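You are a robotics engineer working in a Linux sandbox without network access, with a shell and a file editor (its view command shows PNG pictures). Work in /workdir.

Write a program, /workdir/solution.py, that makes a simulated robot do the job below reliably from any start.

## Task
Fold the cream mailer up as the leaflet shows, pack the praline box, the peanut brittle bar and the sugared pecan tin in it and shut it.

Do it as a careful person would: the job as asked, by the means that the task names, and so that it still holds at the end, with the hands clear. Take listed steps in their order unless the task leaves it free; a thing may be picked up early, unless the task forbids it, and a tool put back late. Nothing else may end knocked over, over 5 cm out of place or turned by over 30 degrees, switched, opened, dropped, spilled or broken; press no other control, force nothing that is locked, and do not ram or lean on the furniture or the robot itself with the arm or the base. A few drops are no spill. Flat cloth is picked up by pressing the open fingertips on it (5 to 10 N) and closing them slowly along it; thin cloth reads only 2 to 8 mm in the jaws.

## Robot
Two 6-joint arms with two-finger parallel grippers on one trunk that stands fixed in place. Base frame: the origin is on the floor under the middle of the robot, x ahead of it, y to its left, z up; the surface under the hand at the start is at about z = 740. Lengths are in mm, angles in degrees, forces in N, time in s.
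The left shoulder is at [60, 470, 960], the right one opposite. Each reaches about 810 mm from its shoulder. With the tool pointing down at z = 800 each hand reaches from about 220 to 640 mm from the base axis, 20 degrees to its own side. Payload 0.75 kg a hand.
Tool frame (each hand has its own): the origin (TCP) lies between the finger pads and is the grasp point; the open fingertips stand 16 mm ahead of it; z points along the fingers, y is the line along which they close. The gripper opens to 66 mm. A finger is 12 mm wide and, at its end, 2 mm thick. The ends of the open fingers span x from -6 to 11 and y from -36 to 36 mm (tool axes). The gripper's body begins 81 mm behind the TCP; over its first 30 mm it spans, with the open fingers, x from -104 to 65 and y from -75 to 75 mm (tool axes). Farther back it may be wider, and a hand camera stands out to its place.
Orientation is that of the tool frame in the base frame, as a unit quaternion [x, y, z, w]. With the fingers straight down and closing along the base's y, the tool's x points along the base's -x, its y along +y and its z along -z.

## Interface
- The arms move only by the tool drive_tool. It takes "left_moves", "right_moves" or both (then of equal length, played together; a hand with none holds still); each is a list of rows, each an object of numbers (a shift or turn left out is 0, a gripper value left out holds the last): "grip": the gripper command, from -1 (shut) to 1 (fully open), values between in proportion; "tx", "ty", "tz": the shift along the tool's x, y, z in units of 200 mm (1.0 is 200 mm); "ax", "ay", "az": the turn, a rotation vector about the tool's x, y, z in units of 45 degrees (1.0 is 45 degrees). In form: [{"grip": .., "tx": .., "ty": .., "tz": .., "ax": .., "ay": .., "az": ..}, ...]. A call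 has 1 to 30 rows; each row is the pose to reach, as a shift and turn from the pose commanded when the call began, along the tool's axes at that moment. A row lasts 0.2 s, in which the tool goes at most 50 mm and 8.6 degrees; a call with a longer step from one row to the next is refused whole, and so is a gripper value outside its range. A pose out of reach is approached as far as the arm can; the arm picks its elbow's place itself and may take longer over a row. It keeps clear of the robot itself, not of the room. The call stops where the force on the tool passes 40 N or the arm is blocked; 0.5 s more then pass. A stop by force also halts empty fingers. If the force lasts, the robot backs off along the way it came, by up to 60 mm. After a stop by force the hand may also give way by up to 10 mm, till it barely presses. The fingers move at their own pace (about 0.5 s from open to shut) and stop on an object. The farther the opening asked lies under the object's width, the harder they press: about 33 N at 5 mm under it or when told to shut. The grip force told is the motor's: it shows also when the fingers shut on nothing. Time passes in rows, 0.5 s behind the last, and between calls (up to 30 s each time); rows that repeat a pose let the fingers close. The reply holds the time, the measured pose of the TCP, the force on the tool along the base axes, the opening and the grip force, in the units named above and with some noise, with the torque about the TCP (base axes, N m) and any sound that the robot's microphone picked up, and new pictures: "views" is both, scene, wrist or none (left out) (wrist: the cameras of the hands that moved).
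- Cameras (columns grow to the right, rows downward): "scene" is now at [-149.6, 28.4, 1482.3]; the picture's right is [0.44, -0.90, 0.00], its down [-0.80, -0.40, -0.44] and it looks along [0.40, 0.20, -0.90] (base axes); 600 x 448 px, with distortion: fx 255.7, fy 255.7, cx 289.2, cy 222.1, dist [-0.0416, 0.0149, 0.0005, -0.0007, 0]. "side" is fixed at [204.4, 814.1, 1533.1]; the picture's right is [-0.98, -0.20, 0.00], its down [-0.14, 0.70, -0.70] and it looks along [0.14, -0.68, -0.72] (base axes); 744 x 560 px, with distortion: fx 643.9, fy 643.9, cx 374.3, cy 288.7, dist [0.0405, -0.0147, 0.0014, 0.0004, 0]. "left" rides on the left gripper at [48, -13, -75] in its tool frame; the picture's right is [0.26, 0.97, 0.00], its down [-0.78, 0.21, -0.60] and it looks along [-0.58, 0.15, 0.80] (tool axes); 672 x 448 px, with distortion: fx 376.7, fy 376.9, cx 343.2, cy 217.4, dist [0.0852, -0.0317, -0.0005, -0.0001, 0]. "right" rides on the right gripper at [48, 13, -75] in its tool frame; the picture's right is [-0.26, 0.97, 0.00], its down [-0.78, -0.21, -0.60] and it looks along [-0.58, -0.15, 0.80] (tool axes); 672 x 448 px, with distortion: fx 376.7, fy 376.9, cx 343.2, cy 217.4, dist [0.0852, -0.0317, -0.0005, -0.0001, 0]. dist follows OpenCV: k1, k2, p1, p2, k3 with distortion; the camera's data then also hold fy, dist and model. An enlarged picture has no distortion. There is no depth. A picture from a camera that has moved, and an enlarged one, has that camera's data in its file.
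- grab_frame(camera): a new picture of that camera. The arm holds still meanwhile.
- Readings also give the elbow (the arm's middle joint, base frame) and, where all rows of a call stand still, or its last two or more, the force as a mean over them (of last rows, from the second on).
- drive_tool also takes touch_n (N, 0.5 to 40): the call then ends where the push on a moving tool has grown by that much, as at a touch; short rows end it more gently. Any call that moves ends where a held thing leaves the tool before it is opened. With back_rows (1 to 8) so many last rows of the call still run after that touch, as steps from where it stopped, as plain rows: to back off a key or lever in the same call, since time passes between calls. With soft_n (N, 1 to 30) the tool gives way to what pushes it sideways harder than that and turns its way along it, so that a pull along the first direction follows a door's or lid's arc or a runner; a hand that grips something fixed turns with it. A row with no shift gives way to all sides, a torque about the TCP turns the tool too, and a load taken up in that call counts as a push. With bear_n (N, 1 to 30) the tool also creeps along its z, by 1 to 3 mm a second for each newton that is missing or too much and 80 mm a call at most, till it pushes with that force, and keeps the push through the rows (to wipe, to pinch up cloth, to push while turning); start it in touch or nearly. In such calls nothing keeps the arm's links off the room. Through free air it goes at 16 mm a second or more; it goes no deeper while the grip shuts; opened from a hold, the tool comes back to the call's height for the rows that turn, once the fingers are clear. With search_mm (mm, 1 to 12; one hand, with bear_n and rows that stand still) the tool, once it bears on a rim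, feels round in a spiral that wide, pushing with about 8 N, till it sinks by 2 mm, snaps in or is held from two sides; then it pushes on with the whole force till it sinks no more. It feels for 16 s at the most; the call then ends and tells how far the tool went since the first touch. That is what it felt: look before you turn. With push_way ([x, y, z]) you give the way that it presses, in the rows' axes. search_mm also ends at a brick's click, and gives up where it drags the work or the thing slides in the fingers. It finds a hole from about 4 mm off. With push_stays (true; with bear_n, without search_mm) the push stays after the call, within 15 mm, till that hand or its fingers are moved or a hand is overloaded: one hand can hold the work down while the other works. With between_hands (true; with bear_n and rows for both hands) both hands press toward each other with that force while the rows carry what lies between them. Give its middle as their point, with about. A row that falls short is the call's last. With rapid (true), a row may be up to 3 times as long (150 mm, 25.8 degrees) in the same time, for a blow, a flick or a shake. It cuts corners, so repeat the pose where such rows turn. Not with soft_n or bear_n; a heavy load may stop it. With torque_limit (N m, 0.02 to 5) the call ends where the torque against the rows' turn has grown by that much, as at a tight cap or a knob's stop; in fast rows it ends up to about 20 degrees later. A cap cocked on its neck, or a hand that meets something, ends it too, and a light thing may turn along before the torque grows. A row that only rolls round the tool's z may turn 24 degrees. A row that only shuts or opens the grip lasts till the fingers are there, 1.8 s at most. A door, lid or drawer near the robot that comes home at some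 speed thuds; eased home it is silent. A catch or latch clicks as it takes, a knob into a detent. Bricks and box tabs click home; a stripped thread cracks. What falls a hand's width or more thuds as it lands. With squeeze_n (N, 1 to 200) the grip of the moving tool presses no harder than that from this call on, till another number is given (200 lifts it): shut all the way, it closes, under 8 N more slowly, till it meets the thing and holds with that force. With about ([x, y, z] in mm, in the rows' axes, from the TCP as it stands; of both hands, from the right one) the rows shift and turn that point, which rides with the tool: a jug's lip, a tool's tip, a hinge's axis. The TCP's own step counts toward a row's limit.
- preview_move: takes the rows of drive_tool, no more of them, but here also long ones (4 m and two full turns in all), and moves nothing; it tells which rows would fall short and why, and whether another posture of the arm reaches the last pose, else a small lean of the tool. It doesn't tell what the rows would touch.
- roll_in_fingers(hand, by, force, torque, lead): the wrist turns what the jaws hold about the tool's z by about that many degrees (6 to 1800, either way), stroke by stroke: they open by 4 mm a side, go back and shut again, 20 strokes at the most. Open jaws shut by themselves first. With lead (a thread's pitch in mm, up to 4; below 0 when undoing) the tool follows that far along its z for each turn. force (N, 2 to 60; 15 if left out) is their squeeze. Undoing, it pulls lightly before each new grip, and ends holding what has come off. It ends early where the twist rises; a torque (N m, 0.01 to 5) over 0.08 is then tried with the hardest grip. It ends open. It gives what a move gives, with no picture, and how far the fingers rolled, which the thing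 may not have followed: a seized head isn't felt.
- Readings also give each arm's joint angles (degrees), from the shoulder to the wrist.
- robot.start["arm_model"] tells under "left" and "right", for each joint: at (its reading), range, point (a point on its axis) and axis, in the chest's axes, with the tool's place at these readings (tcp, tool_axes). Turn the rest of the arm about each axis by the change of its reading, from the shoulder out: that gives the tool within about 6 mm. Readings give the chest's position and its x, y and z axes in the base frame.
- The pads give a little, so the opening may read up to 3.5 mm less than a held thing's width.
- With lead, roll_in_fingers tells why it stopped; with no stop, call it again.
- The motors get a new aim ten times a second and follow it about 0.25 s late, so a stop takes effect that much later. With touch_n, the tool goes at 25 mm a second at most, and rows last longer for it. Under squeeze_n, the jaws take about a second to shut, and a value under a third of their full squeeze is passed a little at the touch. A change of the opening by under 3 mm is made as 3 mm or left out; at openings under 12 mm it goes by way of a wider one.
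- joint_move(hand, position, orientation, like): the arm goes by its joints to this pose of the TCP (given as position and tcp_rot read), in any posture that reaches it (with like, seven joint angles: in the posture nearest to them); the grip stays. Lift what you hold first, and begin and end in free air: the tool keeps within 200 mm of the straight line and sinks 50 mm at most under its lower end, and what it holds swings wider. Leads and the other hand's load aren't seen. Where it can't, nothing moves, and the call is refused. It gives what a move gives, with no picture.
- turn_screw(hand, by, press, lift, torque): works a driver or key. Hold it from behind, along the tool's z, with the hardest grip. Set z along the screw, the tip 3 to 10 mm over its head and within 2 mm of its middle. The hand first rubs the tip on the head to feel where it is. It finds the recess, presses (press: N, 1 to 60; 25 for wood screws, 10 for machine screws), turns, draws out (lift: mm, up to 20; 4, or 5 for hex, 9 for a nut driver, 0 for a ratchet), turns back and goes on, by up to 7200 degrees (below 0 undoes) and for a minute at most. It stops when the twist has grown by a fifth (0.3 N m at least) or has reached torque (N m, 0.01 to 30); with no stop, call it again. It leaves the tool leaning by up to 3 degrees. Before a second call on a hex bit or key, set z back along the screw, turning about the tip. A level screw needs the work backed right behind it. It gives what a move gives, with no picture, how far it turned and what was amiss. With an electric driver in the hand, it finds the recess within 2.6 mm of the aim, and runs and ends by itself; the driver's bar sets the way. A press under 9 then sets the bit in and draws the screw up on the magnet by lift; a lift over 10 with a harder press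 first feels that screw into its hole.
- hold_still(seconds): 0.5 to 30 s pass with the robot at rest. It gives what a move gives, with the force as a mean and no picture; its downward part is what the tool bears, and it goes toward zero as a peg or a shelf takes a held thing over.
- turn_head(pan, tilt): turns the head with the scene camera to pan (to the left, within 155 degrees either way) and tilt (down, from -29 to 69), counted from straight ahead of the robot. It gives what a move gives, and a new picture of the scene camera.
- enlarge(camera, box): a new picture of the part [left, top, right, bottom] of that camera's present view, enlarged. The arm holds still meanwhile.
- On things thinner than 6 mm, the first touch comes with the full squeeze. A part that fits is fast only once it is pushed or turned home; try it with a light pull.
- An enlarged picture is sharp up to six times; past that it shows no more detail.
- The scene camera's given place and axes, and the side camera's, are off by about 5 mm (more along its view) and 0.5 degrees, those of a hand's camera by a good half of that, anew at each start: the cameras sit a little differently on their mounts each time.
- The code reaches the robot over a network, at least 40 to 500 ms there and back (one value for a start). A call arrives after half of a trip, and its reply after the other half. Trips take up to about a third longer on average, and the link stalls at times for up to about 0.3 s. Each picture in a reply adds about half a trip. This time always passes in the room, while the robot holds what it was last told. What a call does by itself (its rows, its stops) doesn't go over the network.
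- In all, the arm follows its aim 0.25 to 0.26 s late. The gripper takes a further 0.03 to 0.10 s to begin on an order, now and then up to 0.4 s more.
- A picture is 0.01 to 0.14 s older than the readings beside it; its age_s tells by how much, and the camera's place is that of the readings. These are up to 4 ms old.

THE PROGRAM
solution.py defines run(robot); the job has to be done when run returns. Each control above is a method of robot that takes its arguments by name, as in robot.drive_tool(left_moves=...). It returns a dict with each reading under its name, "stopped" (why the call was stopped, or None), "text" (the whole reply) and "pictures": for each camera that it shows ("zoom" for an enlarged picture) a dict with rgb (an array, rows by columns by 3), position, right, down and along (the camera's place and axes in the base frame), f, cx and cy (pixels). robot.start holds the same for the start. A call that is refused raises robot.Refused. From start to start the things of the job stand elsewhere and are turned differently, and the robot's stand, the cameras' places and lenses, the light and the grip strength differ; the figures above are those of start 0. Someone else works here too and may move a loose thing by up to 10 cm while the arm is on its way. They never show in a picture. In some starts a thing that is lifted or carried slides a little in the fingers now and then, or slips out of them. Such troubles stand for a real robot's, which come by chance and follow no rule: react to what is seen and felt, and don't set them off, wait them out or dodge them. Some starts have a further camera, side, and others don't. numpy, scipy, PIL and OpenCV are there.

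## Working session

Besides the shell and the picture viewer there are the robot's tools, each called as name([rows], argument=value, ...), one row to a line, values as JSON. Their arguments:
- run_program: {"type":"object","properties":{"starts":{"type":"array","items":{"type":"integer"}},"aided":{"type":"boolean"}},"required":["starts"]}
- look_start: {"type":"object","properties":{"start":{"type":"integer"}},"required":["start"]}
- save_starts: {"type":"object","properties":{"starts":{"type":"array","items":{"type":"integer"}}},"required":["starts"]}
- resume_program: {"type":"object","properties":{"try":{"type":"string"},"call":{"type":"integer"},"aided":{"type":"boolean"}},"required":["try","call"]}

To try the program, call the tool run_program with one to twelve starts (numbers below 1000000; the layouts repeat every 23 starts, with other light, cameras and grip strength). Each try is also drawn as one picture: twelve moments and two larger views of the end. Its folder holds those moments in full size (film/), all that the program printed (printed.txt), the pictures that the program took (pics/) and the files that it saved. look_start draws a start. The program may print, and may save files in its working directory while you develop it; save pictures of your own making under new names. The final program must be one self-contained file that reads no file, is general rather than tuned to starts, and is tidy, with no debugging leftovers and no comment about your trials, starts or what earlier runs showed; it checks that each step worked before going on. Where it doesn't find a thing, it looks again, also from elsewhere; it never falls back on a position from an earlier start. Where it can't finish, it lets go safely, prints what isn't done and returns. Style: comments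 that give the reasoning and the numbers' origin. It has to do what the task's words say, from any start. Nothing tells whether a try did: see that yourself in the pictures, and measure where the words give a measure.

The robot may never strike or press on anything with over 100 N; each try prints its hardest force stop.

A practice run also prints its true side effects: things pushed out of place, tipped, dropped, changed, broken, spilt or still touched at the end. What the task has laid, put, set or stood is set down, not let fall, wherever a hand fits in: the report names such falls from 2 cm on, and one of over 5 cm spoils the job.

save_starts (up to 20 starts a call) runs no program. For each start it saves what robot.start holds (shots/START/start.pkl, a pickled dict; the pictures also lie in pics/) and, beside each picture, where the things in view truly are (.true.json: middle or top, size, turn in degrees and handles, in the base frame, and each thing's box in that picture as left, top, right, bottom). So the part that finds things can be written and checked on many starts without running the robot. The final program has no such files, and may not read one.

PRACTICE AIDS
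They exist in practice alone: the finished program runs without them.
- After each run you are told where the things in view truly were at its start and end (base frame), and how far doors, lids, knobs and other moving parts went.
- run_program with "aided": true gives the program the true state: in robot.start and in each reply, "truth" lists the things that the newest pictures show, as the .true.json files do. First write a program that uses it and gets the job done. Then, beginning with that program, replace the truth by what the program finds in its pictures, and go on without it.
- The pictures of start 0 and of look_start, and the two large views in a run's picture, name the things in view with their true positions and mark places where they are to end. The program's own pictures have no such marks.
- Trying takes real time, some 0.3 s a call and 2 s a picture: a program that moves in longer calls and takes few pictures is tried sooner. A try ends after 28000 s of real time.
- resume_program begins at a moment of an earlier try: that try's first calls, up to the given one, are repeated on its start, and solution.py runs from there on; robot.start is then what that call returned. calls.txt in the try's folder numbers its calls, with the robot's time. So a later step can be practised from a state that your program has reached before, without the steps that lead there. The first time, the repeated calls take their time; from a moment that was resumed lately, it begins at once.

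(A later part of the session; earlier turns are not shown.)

```bash
cd /workdir; ls; wc -l src/*.py; cat mk.sh; cat src/a_motion.py
```

```text
__pycache__
dry.py
exp
mk.sh
old
pics
runs
sheet.py
shots
solution.py
src
start0
tmp
   335 src/a_motion.py
    91 src/b_mailer.py
   498 src/c_vision.py
    47 src/chk.py
   154 src/d_eyes.py
    96 src/dev0.py
   380 src/e_place.py
   362 src/f_fold.py
   230 src/g_shut.py
   102 src/h_run.py
   138 src/z_dev.py
  2433 total
#!/bin/bash
# mk.sh final | mk.sh 'python lines for the dev build'
cd /workdir; cat src/[a-h]_*.py > tmp/v.py
if [ "$1" = final ]; then cp tmp/v.py solution.py; else (cat tmp/v.py src/z_dev.py; echo "RESUME=None"; echo "$1") > solution.py; fi
python -m py_compile solution.py
import re
from collections import namedtuple
from contextlib import suppress

import cv2
import numpy as np
from scipy.optimize import least_squares
from scipy.spatial.transform import Rotation

HANDS = ("left", "right")
# +1 for the right arm; also the side of the mailer (its x) that the hand works on.
SIDE = {"left": -1, "right": 1}
OTHER = {"left": "right", "right": "left"}
X, Y, Z = np.eye(3)


class Trouble(Exception):
    """A step did not work out."""


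# ------------------------------------------------------------------ geometry

def unit(v):
    v = np.asarray(v, float)
    return v / np.linalg.norm(v)


def sin(a):
    return np.sin(np.radians(a))


def cos(a):
    return np.cos(np.radians(a))


def wrap(a, period=360):
    return (a + period / 2) % period - period / 2


def bearing(v):
    return np.degrees(np.arctan2(v[1], v[0]))


def rot(v):
    return cv2.Rodrigues(np.radians(np.asarray(v, float)))[0]


def rotvec(R):
    return Rotation.from_matrix(R).as_rotvec(degrees=True)


def rot_z(a):
    c, s = cos(a), sin(a)
    return np.array([[c, -s, 0], [s, c, 0], [0, 0, 1]])


def rot_y(a):
    c, s = cos(a), sin(a)
    return np.array([[c, 0, s], [0, 1, 0], [-s, 0, c]])


def axes(z, y, camera=None):
    """The tool's axes with the fingers along z, closing as nearly along y as they can.

    Of the two ways to do so, that with the hand camera toward `camera` is taken.
    """
    z = unit(z)
    y = unit(y - z * np.dot(y, z))
    if camera is not None and np.cross(y, z) @ camera < 0:
        y = -y
    return np.c_[np.cross(y, z), y, z]


# ------------------------------------------------------------------ the arms

TIP = np.array([4.0, 0.0, 15.0])        # middle of the fingertips' ends, from the TCP
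UPPER_ARM = np.array([59.55, 0.0, 300.0])   # links as arm_model gives them
FOREARM = 300.0
HAND = TIP + [0, 0, 199.74]
JOINT_LOW = np.array([-170, -100, 22, -174, 8, -172])
JOINT_HIGH = np.array([170, 69.3, 172, 174, 123, 172])
# Degrees by which each joint gives way to 1 N m of push and of the arm's own weight,
# from readings against commands.
GIVE = np.array([0.38, 0.22, 0.25, 0.9, 0.45, 2.3])
SAG = np.array([0.25, 0.15, 0.165, 0.9, 0.55, 0.5])


def block(x, y, z):
    return np.stack(np.meshgrid(np.linspace(*x, 3), np.linspace(*y, 7), np.linspace(*z, 3)), -1).reshape(-1, 3)


# The gripper's rail, its camera and the bracket opposite, and the open fingers; from the fingertips.
HAND_BODY = np.vstack([block((-23, 15), (-75, 75), (-121, -94)), block((34, 61), (-25, 25), (-112, -87)),
                       block((-116, -41), (-22, 22), (-155, -115))])
FINGERS = np.vstack([block((-6, 6), (-35, 35), (-6, 0)), block((-20, 15), (-52, 52), (-70, -35))])


def shoulder(hand):
    return np.array([60.0, -470.0 * SIDE[hand], 960.0])


def chain(hand, q):
    """Fingertip point, tool axes, and a point on and the direction of each joint's axis."""
    m = SIDE[hand]
    waist = rot_z(m * q[0])
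    fore = waist @ rot_y(q[1] + q[2])
    rolled = fore @ rot_z(m * q[3])
    R = rolled @ rot_y(q[4]) @ rot_z(m * q[5])
    root = shoulder(hand)
    elbow = root + waist @ rot_y(q[1]) @ UPPER_ARM
    wrist = elbow + FOREARM * fore[:, 2]
    points = np.array([root, root, elbow, wrist, wrist, wrist])
    ways = np.array([m * Z, waist[:, 1], waist[:, 1], m * fore[:, 2], rolled[:, 1], m * R[:, 2]])
    return wrist + R @ HAND, R, points, ways


def forward(hand, q):
    return chain(hand, q)[:2]


def inverse(hand, p, R):
    """Joint angles for a fingertip pose, elbow up and wrist bent forward."""
    m = SIDE[hand]
    w = p - R @ HAND - shoulder(hand)
    upper = np.linalg.norm(UPPER_ARM)
    crank = np.arctan2(UPPER_ARM[0], UPPER_ARM[2])
    bend = np.arccos(np.clip((w @ w - upper ** 2 - FOREARM ** 2) / (2 * upper * FOREARM), -1, 1))
    lean = (np.arctan2(np.hypot(w[0], w[1]), w[2])
            - np.arctan2(FOREARM * np.sin(bend), upper + FOREARM * np.cos(bend)))
    yaw = np.arctan2(w[1], w[0])
    W = (rot_z(np.degrees(yaw)) @ rot_y(np.degrees(lean + bend))).T @ R
    return np.degrees([m * yaw, lean - crank, bend + crank, m * np.arctan2(W[1, 2], W[0, 2]),
                       np.arccos(np.clip(W[2, 2], -1, 1)), m * np.arctan2(W[2, 1], -W[2, 0])])


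def joint_room(q):
    """Degrees left to the nearest joint limit (a stretched elbow is one); below 0 out of reach."""
    return min((q - JOINT_LOW).min(), (JOINT_HIGH - q).min())


def joint_loads(hand, q, push):
    """Torques (N m) of the arm's weight, and those needed to push with the fingertips."""
    p, R, points, ways = chain(hand, q)
    root, elbow, wrist = points[1:4]
    weight = np.zeros(6)
    # Masses (kg) and their places are fitted to the sag that the readings show.
    for joints, mass, at in ((2, 0.8, root + 0.62 * (elbow - root)),
                             (3, 0.9, elbow + 0.63 * (wrist - elbow)),
                             (6, 0.75, wrist + R @ [-15, 0, 70])):
        weight[:joints] += (np.cross(at - points, -9.81e-3 * mass * Z) * ways).sum(1)[:joints]
    return weight, (np.cross(p - points, push) * ways).sum(1) / 1000


class Way:
    """A point on a hand's way. What is left out stays as it was, but for push (N), which ends.

    step is the length of a row; on a loose way the hand's roll may lag where its joint ends.
    """

    def __init__(self, p=None, R=None, width=None, push=(0, 0, 0), step=24, loose=False):
        self.loose = loose
        self.p = None if p is None else np.array(p, float)
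        self.R, self.width, self.step = R, width, step
        self.push = np.array(push, float)


class Arm:
    """Turns true fingertip poses into the commands that bring the soft arm there."""

    def __init__(self, hand, reading):
        self.hand = hand
        self.zero = np.zeros(6)             # true joint angles minus those read
        self.shift = np.zeros(3)            # what is then still missing to the true fingertips
        self.width = reading[hand + "_width"]
        self.restart(reading)

    def read(self, reading):
        R = Rotation.from_quat(reading[self.hand + "_tcp_rot"]).as_matrix()
        return reading[self.hand + "_position"] + R @ TIP, R

    def true(self, reading):
        return self.pose(inverse(self.hand, *self.read(reading)))

    def pose(self, q):
        p, R = forward(self.hand, q + self.zero)
        return p + self.shift, R

    def joints(self, p, R, like=None, loose=False):
        """With `like`, the last joint stays on that posture's side of its stop, and short of it."""
        q = inverse(self.hand, p - self.shift, R) - self.zero
        roll = wrap(q[5]) if like is None else like[5] + wrap(q[5] - like[5])
        q[5] = np.clip(roll, JOINT_LOW[5] + 0.5, JOINT_HIGH[5] - 0.5)
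        if abs(q[5] - roll) > 16 and not loose:
            q[5] = roll
        return q

    def restart(self, reading):
        """A stop drops the commanded pose; the new one is that under which the arm rests where it is."""
        self.q = inverse(self.hand, *self.read(reading))
        self.lead, self.push = np.zeros(6), np.zeros(3)
        self.sent = self.command(self.q, self.lead, self.push)

    @property
    def aim(self):
        return self.pose(self.q)

    def command(self, q, lead, push):
        """The pose to ask for: ahead by the sag, by the friction and by what the push needs."""
        weight, pushing = joint_loads(self.hand, q, push)
        friction = np.array([0.27, 0.25, 0.3, 0.1, 0.06, 0.3]) + [0, 0.06, 0.07, 0, 0, 0] * abs(weight)
        return forward(self.hand, q + GIVE * pushing - SAG * weight + friction * lead)

    def plan(self, ways):
        """One state for each row: joints, friction lead, push, opening and the pose to ask for."""
        (p, R), q, lead, push, width = self.aim, self.q, self.lead, self.push, self.width
        rows = []
        for way in ways:
            shift = np.zeros(3) if way.p is None else way.p - p
            turn = np.zeros(3) if way.R is None else rotvec(R.T @ way.R)
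            width = width if way.width is None else way.width
            n = int(max(np.linalg.norm(shift) / way.step, np.linalg.norm(turn) / 5.5,
                        np.linalg.norm(way.push - push) / 6) - 1e-3) + 1
            times = np.arange(1, n + 1.0)
            if np.linalg.norm(shift) > 13 * n:
                # From speed the soft joints overshoot by millimetres and stick there: ease off.
                times = np.r_[times[:-1], n - 0.4, n - 0.12, n]
            for t in times / n:
                new = self.joints(p + t * shift, R @ rot(t * turn), q, way.loose)
                if joint_room(new) < min(0, joint_room(q)) or abs(new - q).max() > 45:
                    raise Trouble(f"the {self.hand} arm does not reach {np.round(p + t * shift)}, joints {np.round(new)}")
                now = push + t * (way.push - push)
                # A joint that turns back by 0.2 degrees is led through its friction band;
                # at rest against something the friction fades.
                resting = way.p is None and way.R is None and now.any()
                lead, q = np.clip(lead + (new - q) / 0.1, -1, 1) * (not resting), new
                rows.append((q, lead, now, width, self.command(q, lead, now)))
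            p, R, push = p + shift, R @ rot(turn), way.push
        return rows

    def paced(self, states):
        """The states, with more between them where a step would pass a row's limits."""
        rows, (p, R) = [], self.sent
        for *state, (end, facing) in states:
            turn = rotvec(R.T @ facing)
            parts = int(max(np.linalg.norm(end - facing @ TIP - p + R @ TIP) / 45, np.linalg.norm(turn) / 8)) + 1
            rows += [(*state, (p + u * (end - p), R @ rot(u * turn))) for u in np.arange(1, parts + 1) / parts]
            p, R = end, facing
        return rows

    def reaches(self, *ways):
        try:
            return bool(self.plan(ways))
        except Trouble:
            return False

    def as_row(self, state):
        (p0, R0), (p, R) = self.sent, state[4]
        shift = R0.T @ (p - R @ TIP - p0 + R0 @ TIP) / 200
        values = [*shift, *rotvec(R0.T @ R) / 45, np.clip(state[3] / 33 - 1, -1, 1)]
        return dict(zip(("tx", "ty", "tz", "ax", "ay", "az", "grip"), map(float, values)))


class Rig:
    """Both arms and the newest reading."""

    def __init__(self, robot):
        self.robot = robot
        self.reading = robot.start
        self.clicks = 0
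        self.carried = None
        self.arm = {hand: Arm(hand, robot.start) for hand in HANDS}

    def call(self, name, **arguments):
        try:
            reply = getattr(self.robot, name)(**arguments)
        except self.robot.Refused as why:
            raise Trouble(f"{name} was refused: {why}")
        self.clicks += bool(re.search(r"heard:.*click", reply["text"]))
        # A reply that is only a picture has no readings; the last ones then stand.
        self.reading = {**self.reading, **reply}
        return self.reading

    def where(self, hand):
        return self.arm[hand].true(self.reading)

    def bodies(self, hand):
        """Points whose hulls hold the hand and the forearm."""
        p, R = self.where(hand)
        elbow, wrist = chain(hand, inverse(hand, p, R))[2][2:4]
        cube = block((-45, 45), (-45, 45), (-45, 45))
        return np.vstack([np.vstack([HAND_BODY, FINGERS]) @ R.T + p, wrist + cube]), np.vstack([wrist + cube, elbow + cube])

    def jump(self, hand, p, R, like=None):
        """By the joints, through free air. It also makes the commanded pose known again."""
        arm = self.arm[hand]
        q = arm.joints(np.asarray(p, float), R, like, True)
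        lead = np.clip((q - inverse(hand, *arm.read(self.reading))) / 0.5, -1, 1)
        p, R = arm.command(q, lead, np.zeros(3))
        stop = self.call("joint_move", hand=hand, position=(p - R @ TIP).tolist(),
                         orientation=Rotation.from_matrix(R).as_quat().tolist(),
                         like=np.insert(q, 2, 0).tolist())["stopped"]
        if stop:
            arm.restart(self.reading)
            raise Trouble("the arm was stopped: " + stop)
        arm.q, arm.lead, arm.push, arm.sent = q, lead, np.zeros(3), (p, R)

    def move(self, hand, *ways, **options):
        self.move_both({hand: ways}, **options)

    def move_both(self, ways, **options):
        plans = {hand: self.arm[hand].plan(way) for hand, way in ways.items()}
        for _ in range(12):
            plans = {hand: self.arm[hand].paced(plan) for hand, plan in plans.items()}
            count = max(map(len, plans.values()))
            plans = {hand: plan + plan[-1:] * (count - len(plan)) for hand, plan in plans.items()}
            rows = {hand + "_moves": list(map(self.arm[hand].as_row, plan[:30])) for hand, plan in plans.items()}
            # A row that falls short would end the call without a word.
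            verdict = self.call("preview_move", **rows)["text"]
            if "fall short" in verdict:
                raise Trouble(verdict)
            stop = self.call("drive_tool", **rows, **options)["stopped"]
            row = re.search(r"row (\d+)", stop or "")
            done = min(int(row[1]) if row else 30, count)
            for hand, plan in plans.items():
                arm = self.arm[hand]
                arm.q, arm.lead, arm.push, arm.width, arm.sent = plan[done - 1]
                if stop:
                    arm.restart(self.reading)
            # Card that yields between the fingers is reported as lost; the way then goes on.
            if stop and (self.carried or "left the tool" not in stop):
                raise Trouble("the arm was " + stop)
            if done == count and not stop:
                return
            plans = {hand: plan[min(done, count - 1):] for hand, plan in plans.items()}
        raise Trouble("the arm is stopped again and again")
```

```bash
cd /workdir; cat src/b_mailer.py src/f_fold.py
```

```text
# ------------------------------------------------------------------ the mailer
# Its frame: the middle of the floor panel's underside; x along the long side, y toward the
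# lid, z up. All outlines are measured from pictures of the flat blank.

CARD = 3.0


def mirrored(half):
    return half + [(-x, y) for x, y in half[::-1]]


def make_panels():
    """name: (parent, a point of the crease, its axis, outline when flat). Parents come first."""
    panels = {
        "floor": (None, (0, 0), X, mirrored([(93.3, -44), (93.3, 44)])),
        "front": ("floor", (0, -44), -X, mirrored(
            [(0, -95.3), (5.5, -96.7), (9.7, -100.8), (11.2, -106.2), (89.8, -106.2), (89.8, -44)])),
        "back": ("floor", (0, 44), X, mirrored([(89.8, 44), (89.8, 107)])),
        "lid": ("back", (0, 107), X, mirrored([(82.1, 107), (82.1, 191.6)])),
        "tuck": ("lid", (0, 191.6), X, mirrored(
            [(76.8, 191.6), (76.9, 226), (75.4, 234.6), (70.5, 242), (63, 246.7), (54.5, 248.1)])),
    }
    ear = [(89.8, 47), (124.7, 47.2), (128.5, 51), (128.5, 88.7), (104, 103.3), (89.8, 104.4)]
    sides = {
        "outer": ("floor", 93.3, [(93.3, -44), (97, -45.1), (155.4, -45.1), (155.4, 45.1), (97, 45.1), (93.3, 44)]),
        "top": ("outer", 156.4, [(155.4, -40.8), (163.1, -40.8), (163.1, 40.8), (155.4, 40.8)]),
        "inner": ("top", 163.1, [(163.1, -40.8), (222.1, -37.7), (222.1, -10), (224.5, -8),
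                                 (224.5, 8), (222.1, 10), (222.1, 37.7), (163.1, 40.8)]),
        "front ear": ("front", 89.8, [(x, -y) for x, y in ear]),
        "back ear": ("back", 89.8, ear),
        "wing": ("lid", 82.1, [(82.1, 109.8), (91, 111), (100, 114.2), (109, 119.5), (118, 126.8),
                               (126.5, 135.6), (134.8, 146), (134.8, 165.9), (82.1, 184.6)]),
    }
    for hand, side in SIDE.items():
        for name, (parent, x, outline) in sides.items():
            parent = f"{hand} {parent}" if parent in sides else parent
            panels[f"{hand} {name}"] = (parent, (side * x, 0), -side * Y, [(side * u, v) for u, v in outline])
    return {name: (parent, np.array([*point, CARD / 2]), axis, np.array(outline, float))
            for name, (parent, point, axis, outline) in panels.items()}


PANELS = make_panels()
CREASES = list(PANELS)[1:]


class Mailer:
    """Where the mailer stands with its floor down, and how far each crease is folded (90 is square).

    While it is tipped, the heavy lid lies flat and the floor is raised instead.
    """

    def __init__(self, origin, R, angles=None, tipped=False):
        self.origin, self.R, self.tipped = np.array(origin, float), R, tipped
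        self.angles = {**dict.fromkeys(CREASES, 0.0), **(angles or {})}

    def folded(self, angles, tipped=False):
        return Mailer(self.origin, self.R, {**self.angles, **angles}, tipped)

    def moved(self, shift, turn):
        return Mailer(self.origin + [shift[0], shift[1], 0], rot_z(turn) @ self.R, self.angles, self.tipped)

    @property
    def tilt(self):
        return self.angles["back"] * self.tipped

    def at(self, *p):
        return self.origin + self.R @ np.array(p, float)

    def local(self, p):
        return (p - self.origin) @ self.R

    @property
    def yaw(self):
        return np.degrees(np.arctan2(self.R[1, 0], self.R[0, 0]))

    def frames(self):
        """For each panel (R, t): a point p of the flat blank now lies at R p + t."""
        floor, hinge = self.R @ rot(-self.tilt * X), PANELS["back"][1]
        frames = {"floor": (floor, self.at(*hinge) - floor @ hinge)}
        for name in CREASES:
            parent, point, axis, _ = PANELS[name]
            R, t = frames[parent]
            turned = R @ rot(axis * self.angles[name])
            frames[name] = (turned, t + R @ point - turned @ point)
        return frames

    def on(self, name, *p):
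        R, t = self.frames()[name]
        return R @ np.array(p, float) + t


WALL_TOP = 66.0     # height of the folded box's walls


def rolled(hand, a):
    """A side flap's three creases when its inner wall has turned by `a` from flat.

    The outer wall stops square against the ears; of the two creases above it the nearer yields first.
    """
    roll = max(a - 90, 0)
    return {hand + " outer": min(a, 90), hand + " top": np.interp(roll, (0, 90, 120, 180), (0, 80, 100, 90)),
            hand + " inner": np.interp(roll, (0, 90, 120, 180), (0, 10, 20, 90))}


class Holder(Placer):
    """One hand holds the light mailer down while the other folds it."""

    holder = (None, None)       # the hand, and what it holds

    def enter(self, hand, way, height=110):
        """Takes up the posture beside the mailer, comes in at `height` and goes down to `way`."""
        x, y, z = self.box.local(way.p)
        z = max(z, height)
        self.jump(hand, self.box.at(SIDE[hand] * 230, y, max(z + 20, 130)), way.R, self.arm[hand].joints(way.p, way.R))
        self.move(hand, Way(self.box.at(x, y, z), way.R, way.width, step=38, loose=True), way)

    def leave(self, hand, height=110, along=0):
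        """Draws the hand back along its fingers, then up and out to its own side."""
        p, R = self.where(hand)
        back = p + 2 * Z - along * R[:, 2]
        up = np.r_[back[:2], max(back[2], TABLE + height)]
        out = [up[0], -SIDE[hand] * max(-SIDE[hand] * up[1], 230 - SIDE[hand] * self.box.origin[1]), max(up[2], TABLE + 110)]
        self.move(hand, Way(p + 2 * Z), Way(back), Way(up, step=38), Way(out, step=38, loose=True))
        self.park(hand)

    def release(self):
        (hand, what), self.holder = self.holder, (None, None)
        if what == "wall":
            self.move(hand, Way(self.where(hand)[0]), Way(width=30), Way(), Way())
            self.leave(hand, 100, 45)
        elif what:
            self.leave(hand, 120 if what == "top" else 40)

    def hold(self, hand, what):
        if self.holder == (hand, what):
            return
        self.release()
        self.look()
        if what == "floor" and self.box.tipped:
            return self.bring_down()
        if what == "top" and "tuck" not in self.broken and not self.near(HOME, 3.5):
            self.hold(hand, "wall")
            self.release()
        before, self.holder = self.box, (hand, what)
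        {"back": self.hold_back, "floor": self.hold_floor, "wall": self.hold_wall, "top": self.hold_top}[what](hand)
        self.look({"front": 89} if what == "wall" else None)
        if np.linalg.norm(self.box.origin - before.origin) > 25:
            raise Trouble("the mailer has moved")
        if what == "wall" and self.box.angles["back"] > 25 and not self.near(HOME, 1.5):
            self.slide_home(hand)

    def slide_home(self, hand):
        """By the pinched front wall. With the lid raised, the leaflet is no longer in the way."""
        p, R = self.where(hand)
        end = HOME.at(*self.box.local(p))
        self.move(hand, Way(p, push=-Z), Way(end, HOME.R @ self.box.R.T @ R, push=-Z, step=8), Way(push=-14 * Z))
        self.box = Mailer(HOME.origin, HOME.R, self.box.angles)
        self.look()

    def bring_down(self):
        """Lowers the raised floor by the front wall, held upright; the table thus breaks that wall's crease."""
        self.hold("left", "wall")
        self.hold_floor("right")
        self.release()
        self.holder = ("right", "floor")
        self.look({"front": max(self.box.angles["front"] * 0.55, 45)})

    def hold_back(self, hand):
        """On the back wall as it lies flat. The crease next to the holder is the one that breaks."""
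        s = SIDE[hand]
        self.enter(hand, self.way([s * 42, 69, CARD + 8], axes(leaning(s, 31, 18), rot_z(s * 12) @ X, -Y), 0), 50)
        self.press(hand, 24)

    def hold_floor(self, hand):
        """Near the back crease, out of the way of the front wall as that is bent over."""
        s = SIDE[hand]
        self.enter(hand, self.way([s * 20, 23, CARD + 8], axes(leaning(s, 28, 9), X, Y), 0), 130)
        self.press(hand, 24)

    def hold_wall(self, hand):
        """Pinches the front wall, sets it upright and bears down on it. This leaves the floor free."""
        s, tilt = SIDE[hand], self.box.tilt
        rest = tilt + self.box.angles["front"]
        # To face a wall that leans far out, the wrist has roll enough only with its camera outward.
        upright = axes(leaning(s, 20, 0), Y, -s * X) if rest > 66 else axes(leaning(s, 12, 0), Y, s * X)

        def grip(a, tilt, r=36, width=None, force=0):
            """The wall at `a` to the table. Flatter than 60 the hand would come near the robot's stand."""
            R = rot((90 - max(a, 60)) * X) @ upright
            hinge = np.array([s * (32 + 0.36 * r), 44 - 88 * cos(tilt), CARD / 2 + 88 * sin(tilt)])
            return self.way(hinge + r * (sin(a) * Z - cos(a) * Y), R, width, -force * Z, step=8)

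        self.enter(hand, grip(rest, tilt, 75, 40), 90 + tilt)
        self.move(hand, grip(rest, tilt), Way(width=0), Way(), Way())
        self.check_pinch(hand, "front wall")
        # A tuck flap that touches the leaflet would keep the lid from rising, so it is drawn away.
        self.box = self.box.moved(-10 * self.box.tipped * self.box.R[:, 1], 0).folded({"front": 89})
        self.move(hand, *[grip(rest + u * (89 - rest), (1 - u) * tilt, force=4 * u) for u in np.linspace(0.2, 1, 5)])
        self.move(hand, Way(self.where(hand)[0], push=-14 * Z))

    def hold_top(self, hand):
        """Two tips on a locked side wall's outer ridge, which takes a firm push and is clear of the lid."""
        s = SIDE[hand]
        self.enter(hand, self.way([s * 92, -15, WALL_TOP + 8], axes(leaning(s, 25, 0), Y, -s * X), 44), 100)
        self.feel_down(hand)
        self.move(hand, Way(self.where(hand)[0], push=-26 * Z - 2 * s * self.box.R[:, 0]))

    def check_pinch(self, hand, what):
        if self.reading[hand + "_width"] > 12:
            raise Trouble(f"the {hand} hand did not get the {what} by its faces")


class Folder(Holder):
    """Folds the blank up into an open box.

    A crease is stiff till it is first broken and soft after. It then springs back to about 0.6
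    of the farthest angle that it was held at, so each wall is bent over to its stop near 141.
    """

    def scoop(self, hand, hinge, inward, length, camera, angle):
        """Lifts a flat panel by friction at its edge, to `angle` about the crease through `hinge`.

        Gives the function for the finger's further way: tip(angle, radius).
        """

        def tip(a, r, **more):
            R = axes(sin(lean) * inward - cos(lean) * Z, inward, camera)
            return self.finger_way(hinge + r * (sin(a) * Z - cos(a) * inward), R, 66, inward, **more)

        def lift(*angles):
            # Along the panel enough push for friction; across it what breaks the crease, 0.28 N m.
            fading = ((20, 60), (6.5, 2)) if abs(inward[1]) > 0.5 else ((8, 25), (6.5, 3.5))
            for a in angles:
                chord, across = cos(a) * inward - sin(a) * Z, sin(a) * inward + cos(a) * Z
                push = np.interp(a, *fading) * chord + min(a / 15, 1, 22 / a) * 280 / length * across
                yield tip(a, length, step=1.2 + a / 6, push=push)

        # Leaning by over 20 degrees the finger rides over the edge, by under 10 it slips off.
        for lean in (15, 14, 13, 12, 11):
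            start = tip(0, length + 6)
            if self.stand_gap(start.p, start.R) > 13:
                break
        self.enter(hand, Way(start.p + 9 * Z, start.R, 66), 50)
        if depth_in(self.table, self.box.at(*(hinge - (length + 6) * inward))) > 2:
            self.feel_down(hand)
            self.arm[hand].shift[2] -= np.clip(self.where(hand)[0][2] - start.p[2], -2, 2)
        nudge = np.degrees(7 / length)
        for again in (False, True):
            self.move(hand, tip(0, length + 4, push=-2 * Z, step=3), tip(0, length, push=-2 * Z, step=2),
                      Way(push=self.box.R @ (7.5 * inward - 3 * Z)))
            if not again:
                # The crease's friction keeps a first small lift, so the second try gets under the edge.
                self.move(hand, *lift(nudge / 4, nudge / 2, nudge))
                self.move(hand, tip(nudge / 4, length, push=3 * inward, step=2), tip(nudge / 4, length + 5, step=3))
        self.move(hand, *lift(*[a for a in (1, 2, 4, 6, 9, 12, 16, 20, 25, 30, 35, 40, 50, 60, 70, 80) if a <= angle]))
        return tip

    def crease_back(self):
        """Floor and front wall are lifted as one, which breaks the back crease."""
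        self.hold("right", "back")
        tip = self.scoop("left", np.array([-15, 44, 0]), Y, 150.3, -X, 80)
        self.pause(10)
        self.move("left", *[tip(a, 150.3, step=14) for a in (70, 60, 50, 44)], tip(40, 170))
        self.release()
        self.leave("left", 150)
        self.look({"back": 40})

    def fold_front(self):
        self.hold("right", "floor")
        hinge, rest = np.array([-24, -44, CARD / 2]), self.box.angles["front"]

        def tip(a, off=0, force=1.0):
            """A finger 14 mm behind the wall's edge; it leans aside as it nears the holder."""
            lean = np.interp(a, (50, 70, 110), (15, 25, 15))
            R = axes(leaning(-1, np.interp(a, (60, 110), (6, 20)), -lean), Y, -X)
            along, across = sin(a) * Z - cos(a) * Y, sin(a) * Y + cos(a) * Z
            slant = max(90 - lean - a, 0)
            p = hinge + 62.3 * along - CARD / 2 * across - 14 * (cos(slant) * along + sin(slant) * across) - off * Y
            push = force * np.clip(a - rest, 0, a / 2) / 10 * (across - np.interp(a, (90, 125), (0.7, 0)) * along)
            return self.finger_way(p, R, np.interp(a, (90, 120), (66, 40)), Y, step=7, push=push)

        self.enter("left", tip(rest, 8), 90)
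        self.move("left", tip(rest, 1), *[tip(a) for a in (*range(40, 131, 10), 137, 142) if a > rest + 3])
        self.pause(10)
        self.move("left", *[tip(a, force=(a - 85) / 56) for a in (130, 115, 100, 85)], tip(70, force=0))
        self.leave("left")
        self.look({"front": 85})

    def fold_back(self):
        """The lid, pinched from the side, is the lever; the table takes the push."""
        if self.box.angles["back"] < 60:
            self.hold("right", "floor")
        rest, flat = self.box.angles["back"], Mailer([0, 0, 0], np.eye(3))

        def grip(a, off=0, width=None, force=0.0, facing=0):
            p = flat.folded({"back": a}).on("lid", -62 - off, 171, CARD / 2)
            R = rot(max(a, facing) * X) @ axes(sin(65) * X - cos(65) * Y, Z, Y)
            return self.way(p, R, width, -force * np.interp(a, (50, 90, 143), (1, 3, 5)) * Z, step=12)

        # While the lid is low the hand keeps steeper than it, to stay off the table.
        self.enter("left", grip(rest + 4, 88, 66, facing=68))
        self.move("left", grip(rest + 3, 0, 66, facing=68), grip(max(rest, 44), 0, 50, facing=58),
                  grip(max(rest, 49), 0, 25), Way(width=0), Way(), Way(), Way())
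        self.check_pinch("left", "lid")
        self.release()
        self.move("left", *[grip(a, force=1) for a in (*range(60, 131, 10), 137, 143) if a > rest])
        self.pause(10)
        self.move("left", *[grip(a, force=(a - 85) / 56) for a in (130, 115, 100, 85)])
        self.move("left", Way(width=50), Way(), Way(), grip(85, 95))
        self.leave("left")
        self.look({"back": 82})

    def fold_ear(self, hand, wall):
        s, name, end = SIDE[hand], f"{hand} {wall} ear", 1 if wall == "back" else -1
        self.hold(OTHER[hand], "wall")

        def tip(a, force=3, off=0, out=0):
            """The shut fingers, low on the ear's outside, so that the wall takes little of the push."""
            swing = np.interp(a, (0, 150), (10, -15))
            R = self.box.R @ axes([-s * sin(51) * cos(swing), -end * sin(51) * sin(swing), -cos(51)], X, -Y)
            A, t = self.box.folded({name: a, wall: np.interp(a, (0, 90), (self.box.angles[wall], 90))}).frames()[name]
            across, deep = A[:, 2], self.box.R[:, 1]
            off += 5.5 * abs(across @ R[:, 0]) + 2 * abs(across @ R[:, 1])      # half the tip's size
            # Past square, a push toward the wall would bend that outward for good.
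            push = force * (across - np.interp(a, (80, 120), (0, 1)) * (across @ deep) * deep)
            # Farther out the gripper's low end has to pass over the sweets.
            return Way(A @ [s * (119.8 + out), end * (66 + out / 4), 0] + t - off * across, R, 0, push, step=7)

        rest = self.box.angles[name]
        self.enter(hand, tip(rest, 0, 10, 45), 90)
        self.move(hand, tip(rest, 0, 8), *[tip(a) for a in (*range(0, 136, 15), 145) if a >= rest - 3])
        self.pause(5)
        self.move(hand, *[tip(a, 0) for a in (130, 110, 90, 70)], self.way([s * 165, 0, 36]))
        self.leave(hand, 40)
        self.look({name: 84})

    def crease_side(self, hand):
        s = SIDE[hand]
        self.hold(OTHER[hand], "wall")
        tip = self.scoop(hand, np.array([s * 93.3, -22, 0]), -s * X, 129, Y, 40)
        self.move(hand, *[tip(a, 129, step=12) for a in (30, 20, 14)], tip(12, 142))
        self.leave(hand)
        self.look(rolled(hand, 14))

    def roll_of(self, hand):
        return sum(self.box.angles[name] for name in rolled(hand, 0))

    def side_axes(self, hand, lean, back):
        """Leaning, the wrist runs out of roll, so the hand is turned a little as well. Also gives the way inward."""
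        s = SIDE[hand]
        R = self.box.R @ axes(leaning(s, lean, back), rot_z(-s * 0.6 * lean) @ X, Y)
        return R, R[:, 1] * np.sign(R[:, 1] @ self.box.R @ (-s * X))

    def side_way(self, hand, a, leading, off=0, force=1):
        """A finger 15 mm behind the side flap's free edge: the one nearer the middle if `leading`."""
        s = SIDE[hand]
        R, inward = self.side_axes(hand, np.interp(a, (100, 180), (20, 0)), np.interp(a, (40, 100), (0, -8)))
        A, t = self.box.folded(rolled(hand, a)).frames()[hand + " inner"]
        face = unit(R[:, 2] - 0.42 * leading * inward)      # a finger's back slopes by 0.42
        down = face if face @ A[:, 2] < 0 and a < 120 else -s * A[:, 0]
        p = A @ [s * 222, -18, 0] + t + 15 * down - (off + 2 * leading * (a < 180)) * inward
        # At the end the other finger stays on the outer wall.
        width = 66 if a < 195 else 97 - s * self.box.local(p)[0]
        push = (np.interp(a, (10, 90, 100, 130, 180, 270), (0.5, 1.2, 3, 2, 2.5, 4)) * A[:, 2]
                - s * np.interp(a, (45, 70, 150, 180, 200), (2.5, 0, 0, -1.5, 0)) * A[:, 0])
        return Way(p + (-1 if leading else 1) * width / 2 * inward, R, width, force * push, step=8)

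    def curled_way(self, hand, a, off=0):
        """The same for a flap that has been rolled and has sprung out, and is too limp to be dragged.

        One finger keeps the inner wall just above the ears; the other, lower by the hand's lean, raises the outer.
        """
        s, (rest, _, inner) = SIDE[hand], map(self.box.angles.get, rolled(hand, 0))
        R, inward = self.side_axes(hand, np.interp(a, (195, 240), (29, 0)), -8)
        outer = max(rest, np.interp(a, (166, 170, 178, 195), (50, 60, 72, 90)) * (a > 166))
        inner = max(inner, rolled(hand, a)[hand + " inner"])
        box = self.box.folded(dict(zip(rolled(hand, 0), (outer, a - outer - inner, inner))))
        p = box.on(hand + " inner", s * 210, -21, -off)
        gap = (p - box.on(hand + " outer", s * 156, -18, 0)) @ inward
        width = min(gap + np.interp(a, (164, 166), (20, 1)), 66)
        return Way(p - width / 2 * inward, R, width, step=5)

    def raise_side(self, hand):
        """With the trailing finger, as the leading one does not get under so low a flap."""
        self.hold(OTHER[hand], "wall")
        rest = self.box.angles[hand + " outer"]
        self.enter(hand, self.side_way(hand, rest, False, 14, 0), 60)
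        self.move(hand, self.side_way(hand, rest, False, 1, 0),
                  *[self.side_way(hand, a, False) for a in (rest, 16, 20, 25, *range(30, 111, 10)) if a >= rest])
        self.pause(5)
        self.move(hand, *[self.side_way(hand, a, False, 0, 0) for a in (90, 75, 60, 45)], self.side_way(hand, 40, False, 8, 0))
        self.leave(hand, 135)
        self.look(rolled(hand, 50))

    def roll_side(self, hand):
        """Rolls the flap over the ears and locks its tab in the floor's slot, which is heard as a click."""
        self.hold(OTHER[hand], "wall")
        rest, clicks, stood = self.roll_of(hand), self.clicks, self.side_stands(hand)
        last = [self.side_way(hand, a, True) for a in range(240, 271, 10)]
        if stood:
            ways = [self.way([SIDE[hand] * 88, -18, z], self.box.R.T @ last[-1].R, 36) for z in (80, 30)]
        elif rest < 100:
            angles = (rest, 45, 52, *range(60, 121, 10), 135, 150, 165, *range(180, 231, 10))
            ways = [self.side_way(hand, rest, True, off, 0) for off in (14, 1)]
            ways += [self.side_way(hand, a, True) for a in angles if a >= rest] + last
        else:
            rest = min(rest, 164)
            angles = (*range(114, 165, 10), 166, 166, 168, *range(170, 231, 4))
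            ways = [self.curled_way(hand, rest, off) for off in (16, 3)]
            ways += [self.curled_way(hand, a) for a in angles if a >= rest] + last
        self.enter(hand, ways[0], 135)
        self.move(hand, *ways[1:])
        self.wipe_down(hand, clicks)
        if self.clicks == clicks:
            self.press_ridge(hand, clicks)
        self.leave(hand)
        self.look(rolled(hand, 270))
        # Without a click the tab may merely be jammed on the floor, so such a wall is worked once more.
        if self.side_stands(hand) and (self.clicks > clicks or stood):
            self.locked.update({"front": 89, hand + " front ear": 90, hand + " back ear": 90,
                                hand + " outer": 90, hand + " top": 82, hand + " inner": 98})

    def side_stands(self, hand):
        return self.roll_of(hand) > 245 and self.box.angles[hand + " outer"] > 82

    def wipe_down(self, hand, clicks):
        """Pinches the double wall, which sets the tab over its slot, and pushes down in an ever lighter pinch.

        The outer finger then begins to slide, while the inner one takes its wall along.
        """
        out = SIDE[hand] * self.box.R[:, 0]
        self.move(hand, Way(self.where(hand)[0], width=0, push=3 * out), *[Way(push=3 * out)] * 3)
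        p = self.where(hand)[0]
        for squeeze, force in ((14, 30), (9, 32), (6, 36), (7, 46), (4, 46), (2.5, 46)):
            self.move(hand, *[Way(p, push=2 * out - force * Z)] * 5, squeeze_n=squeeze)
            if self.clicks > clicks or self.where(hand)[0][2] < p[2] - 12:
                break
        self.move(hand, Way(self.where(hand)[0]))
        self.move(hand, Way(width=30), Way(), Way(), squeeze_n=200)

    def press_ridge(self, hand, clicks):
        """Presses a tab home that is only partly in. The tips' long side lies aslant, to find the narrow ridge."""
        (x, y, _), R = self.box.local(self.where(hand)[0]), self.box.R.T @ self.arm[hand].aim[1]
        self.move(hand, self.way([x, y, WALL_TOP + 12]))
        for inward, force in ((3, 18), (5, 28), (1.5, 36)):
            ridge = [x - SIDE[hand] * inward, y, WALL_TOP + 9]
            self.move(hand, self.way(ridge, rot_z(SIDE[hand] * 35) @ R, 0), Way(), Way())
            self.press(hand, force)
            self.lift_off(8, hand)
            if self.clicks > clicks:
                break
```

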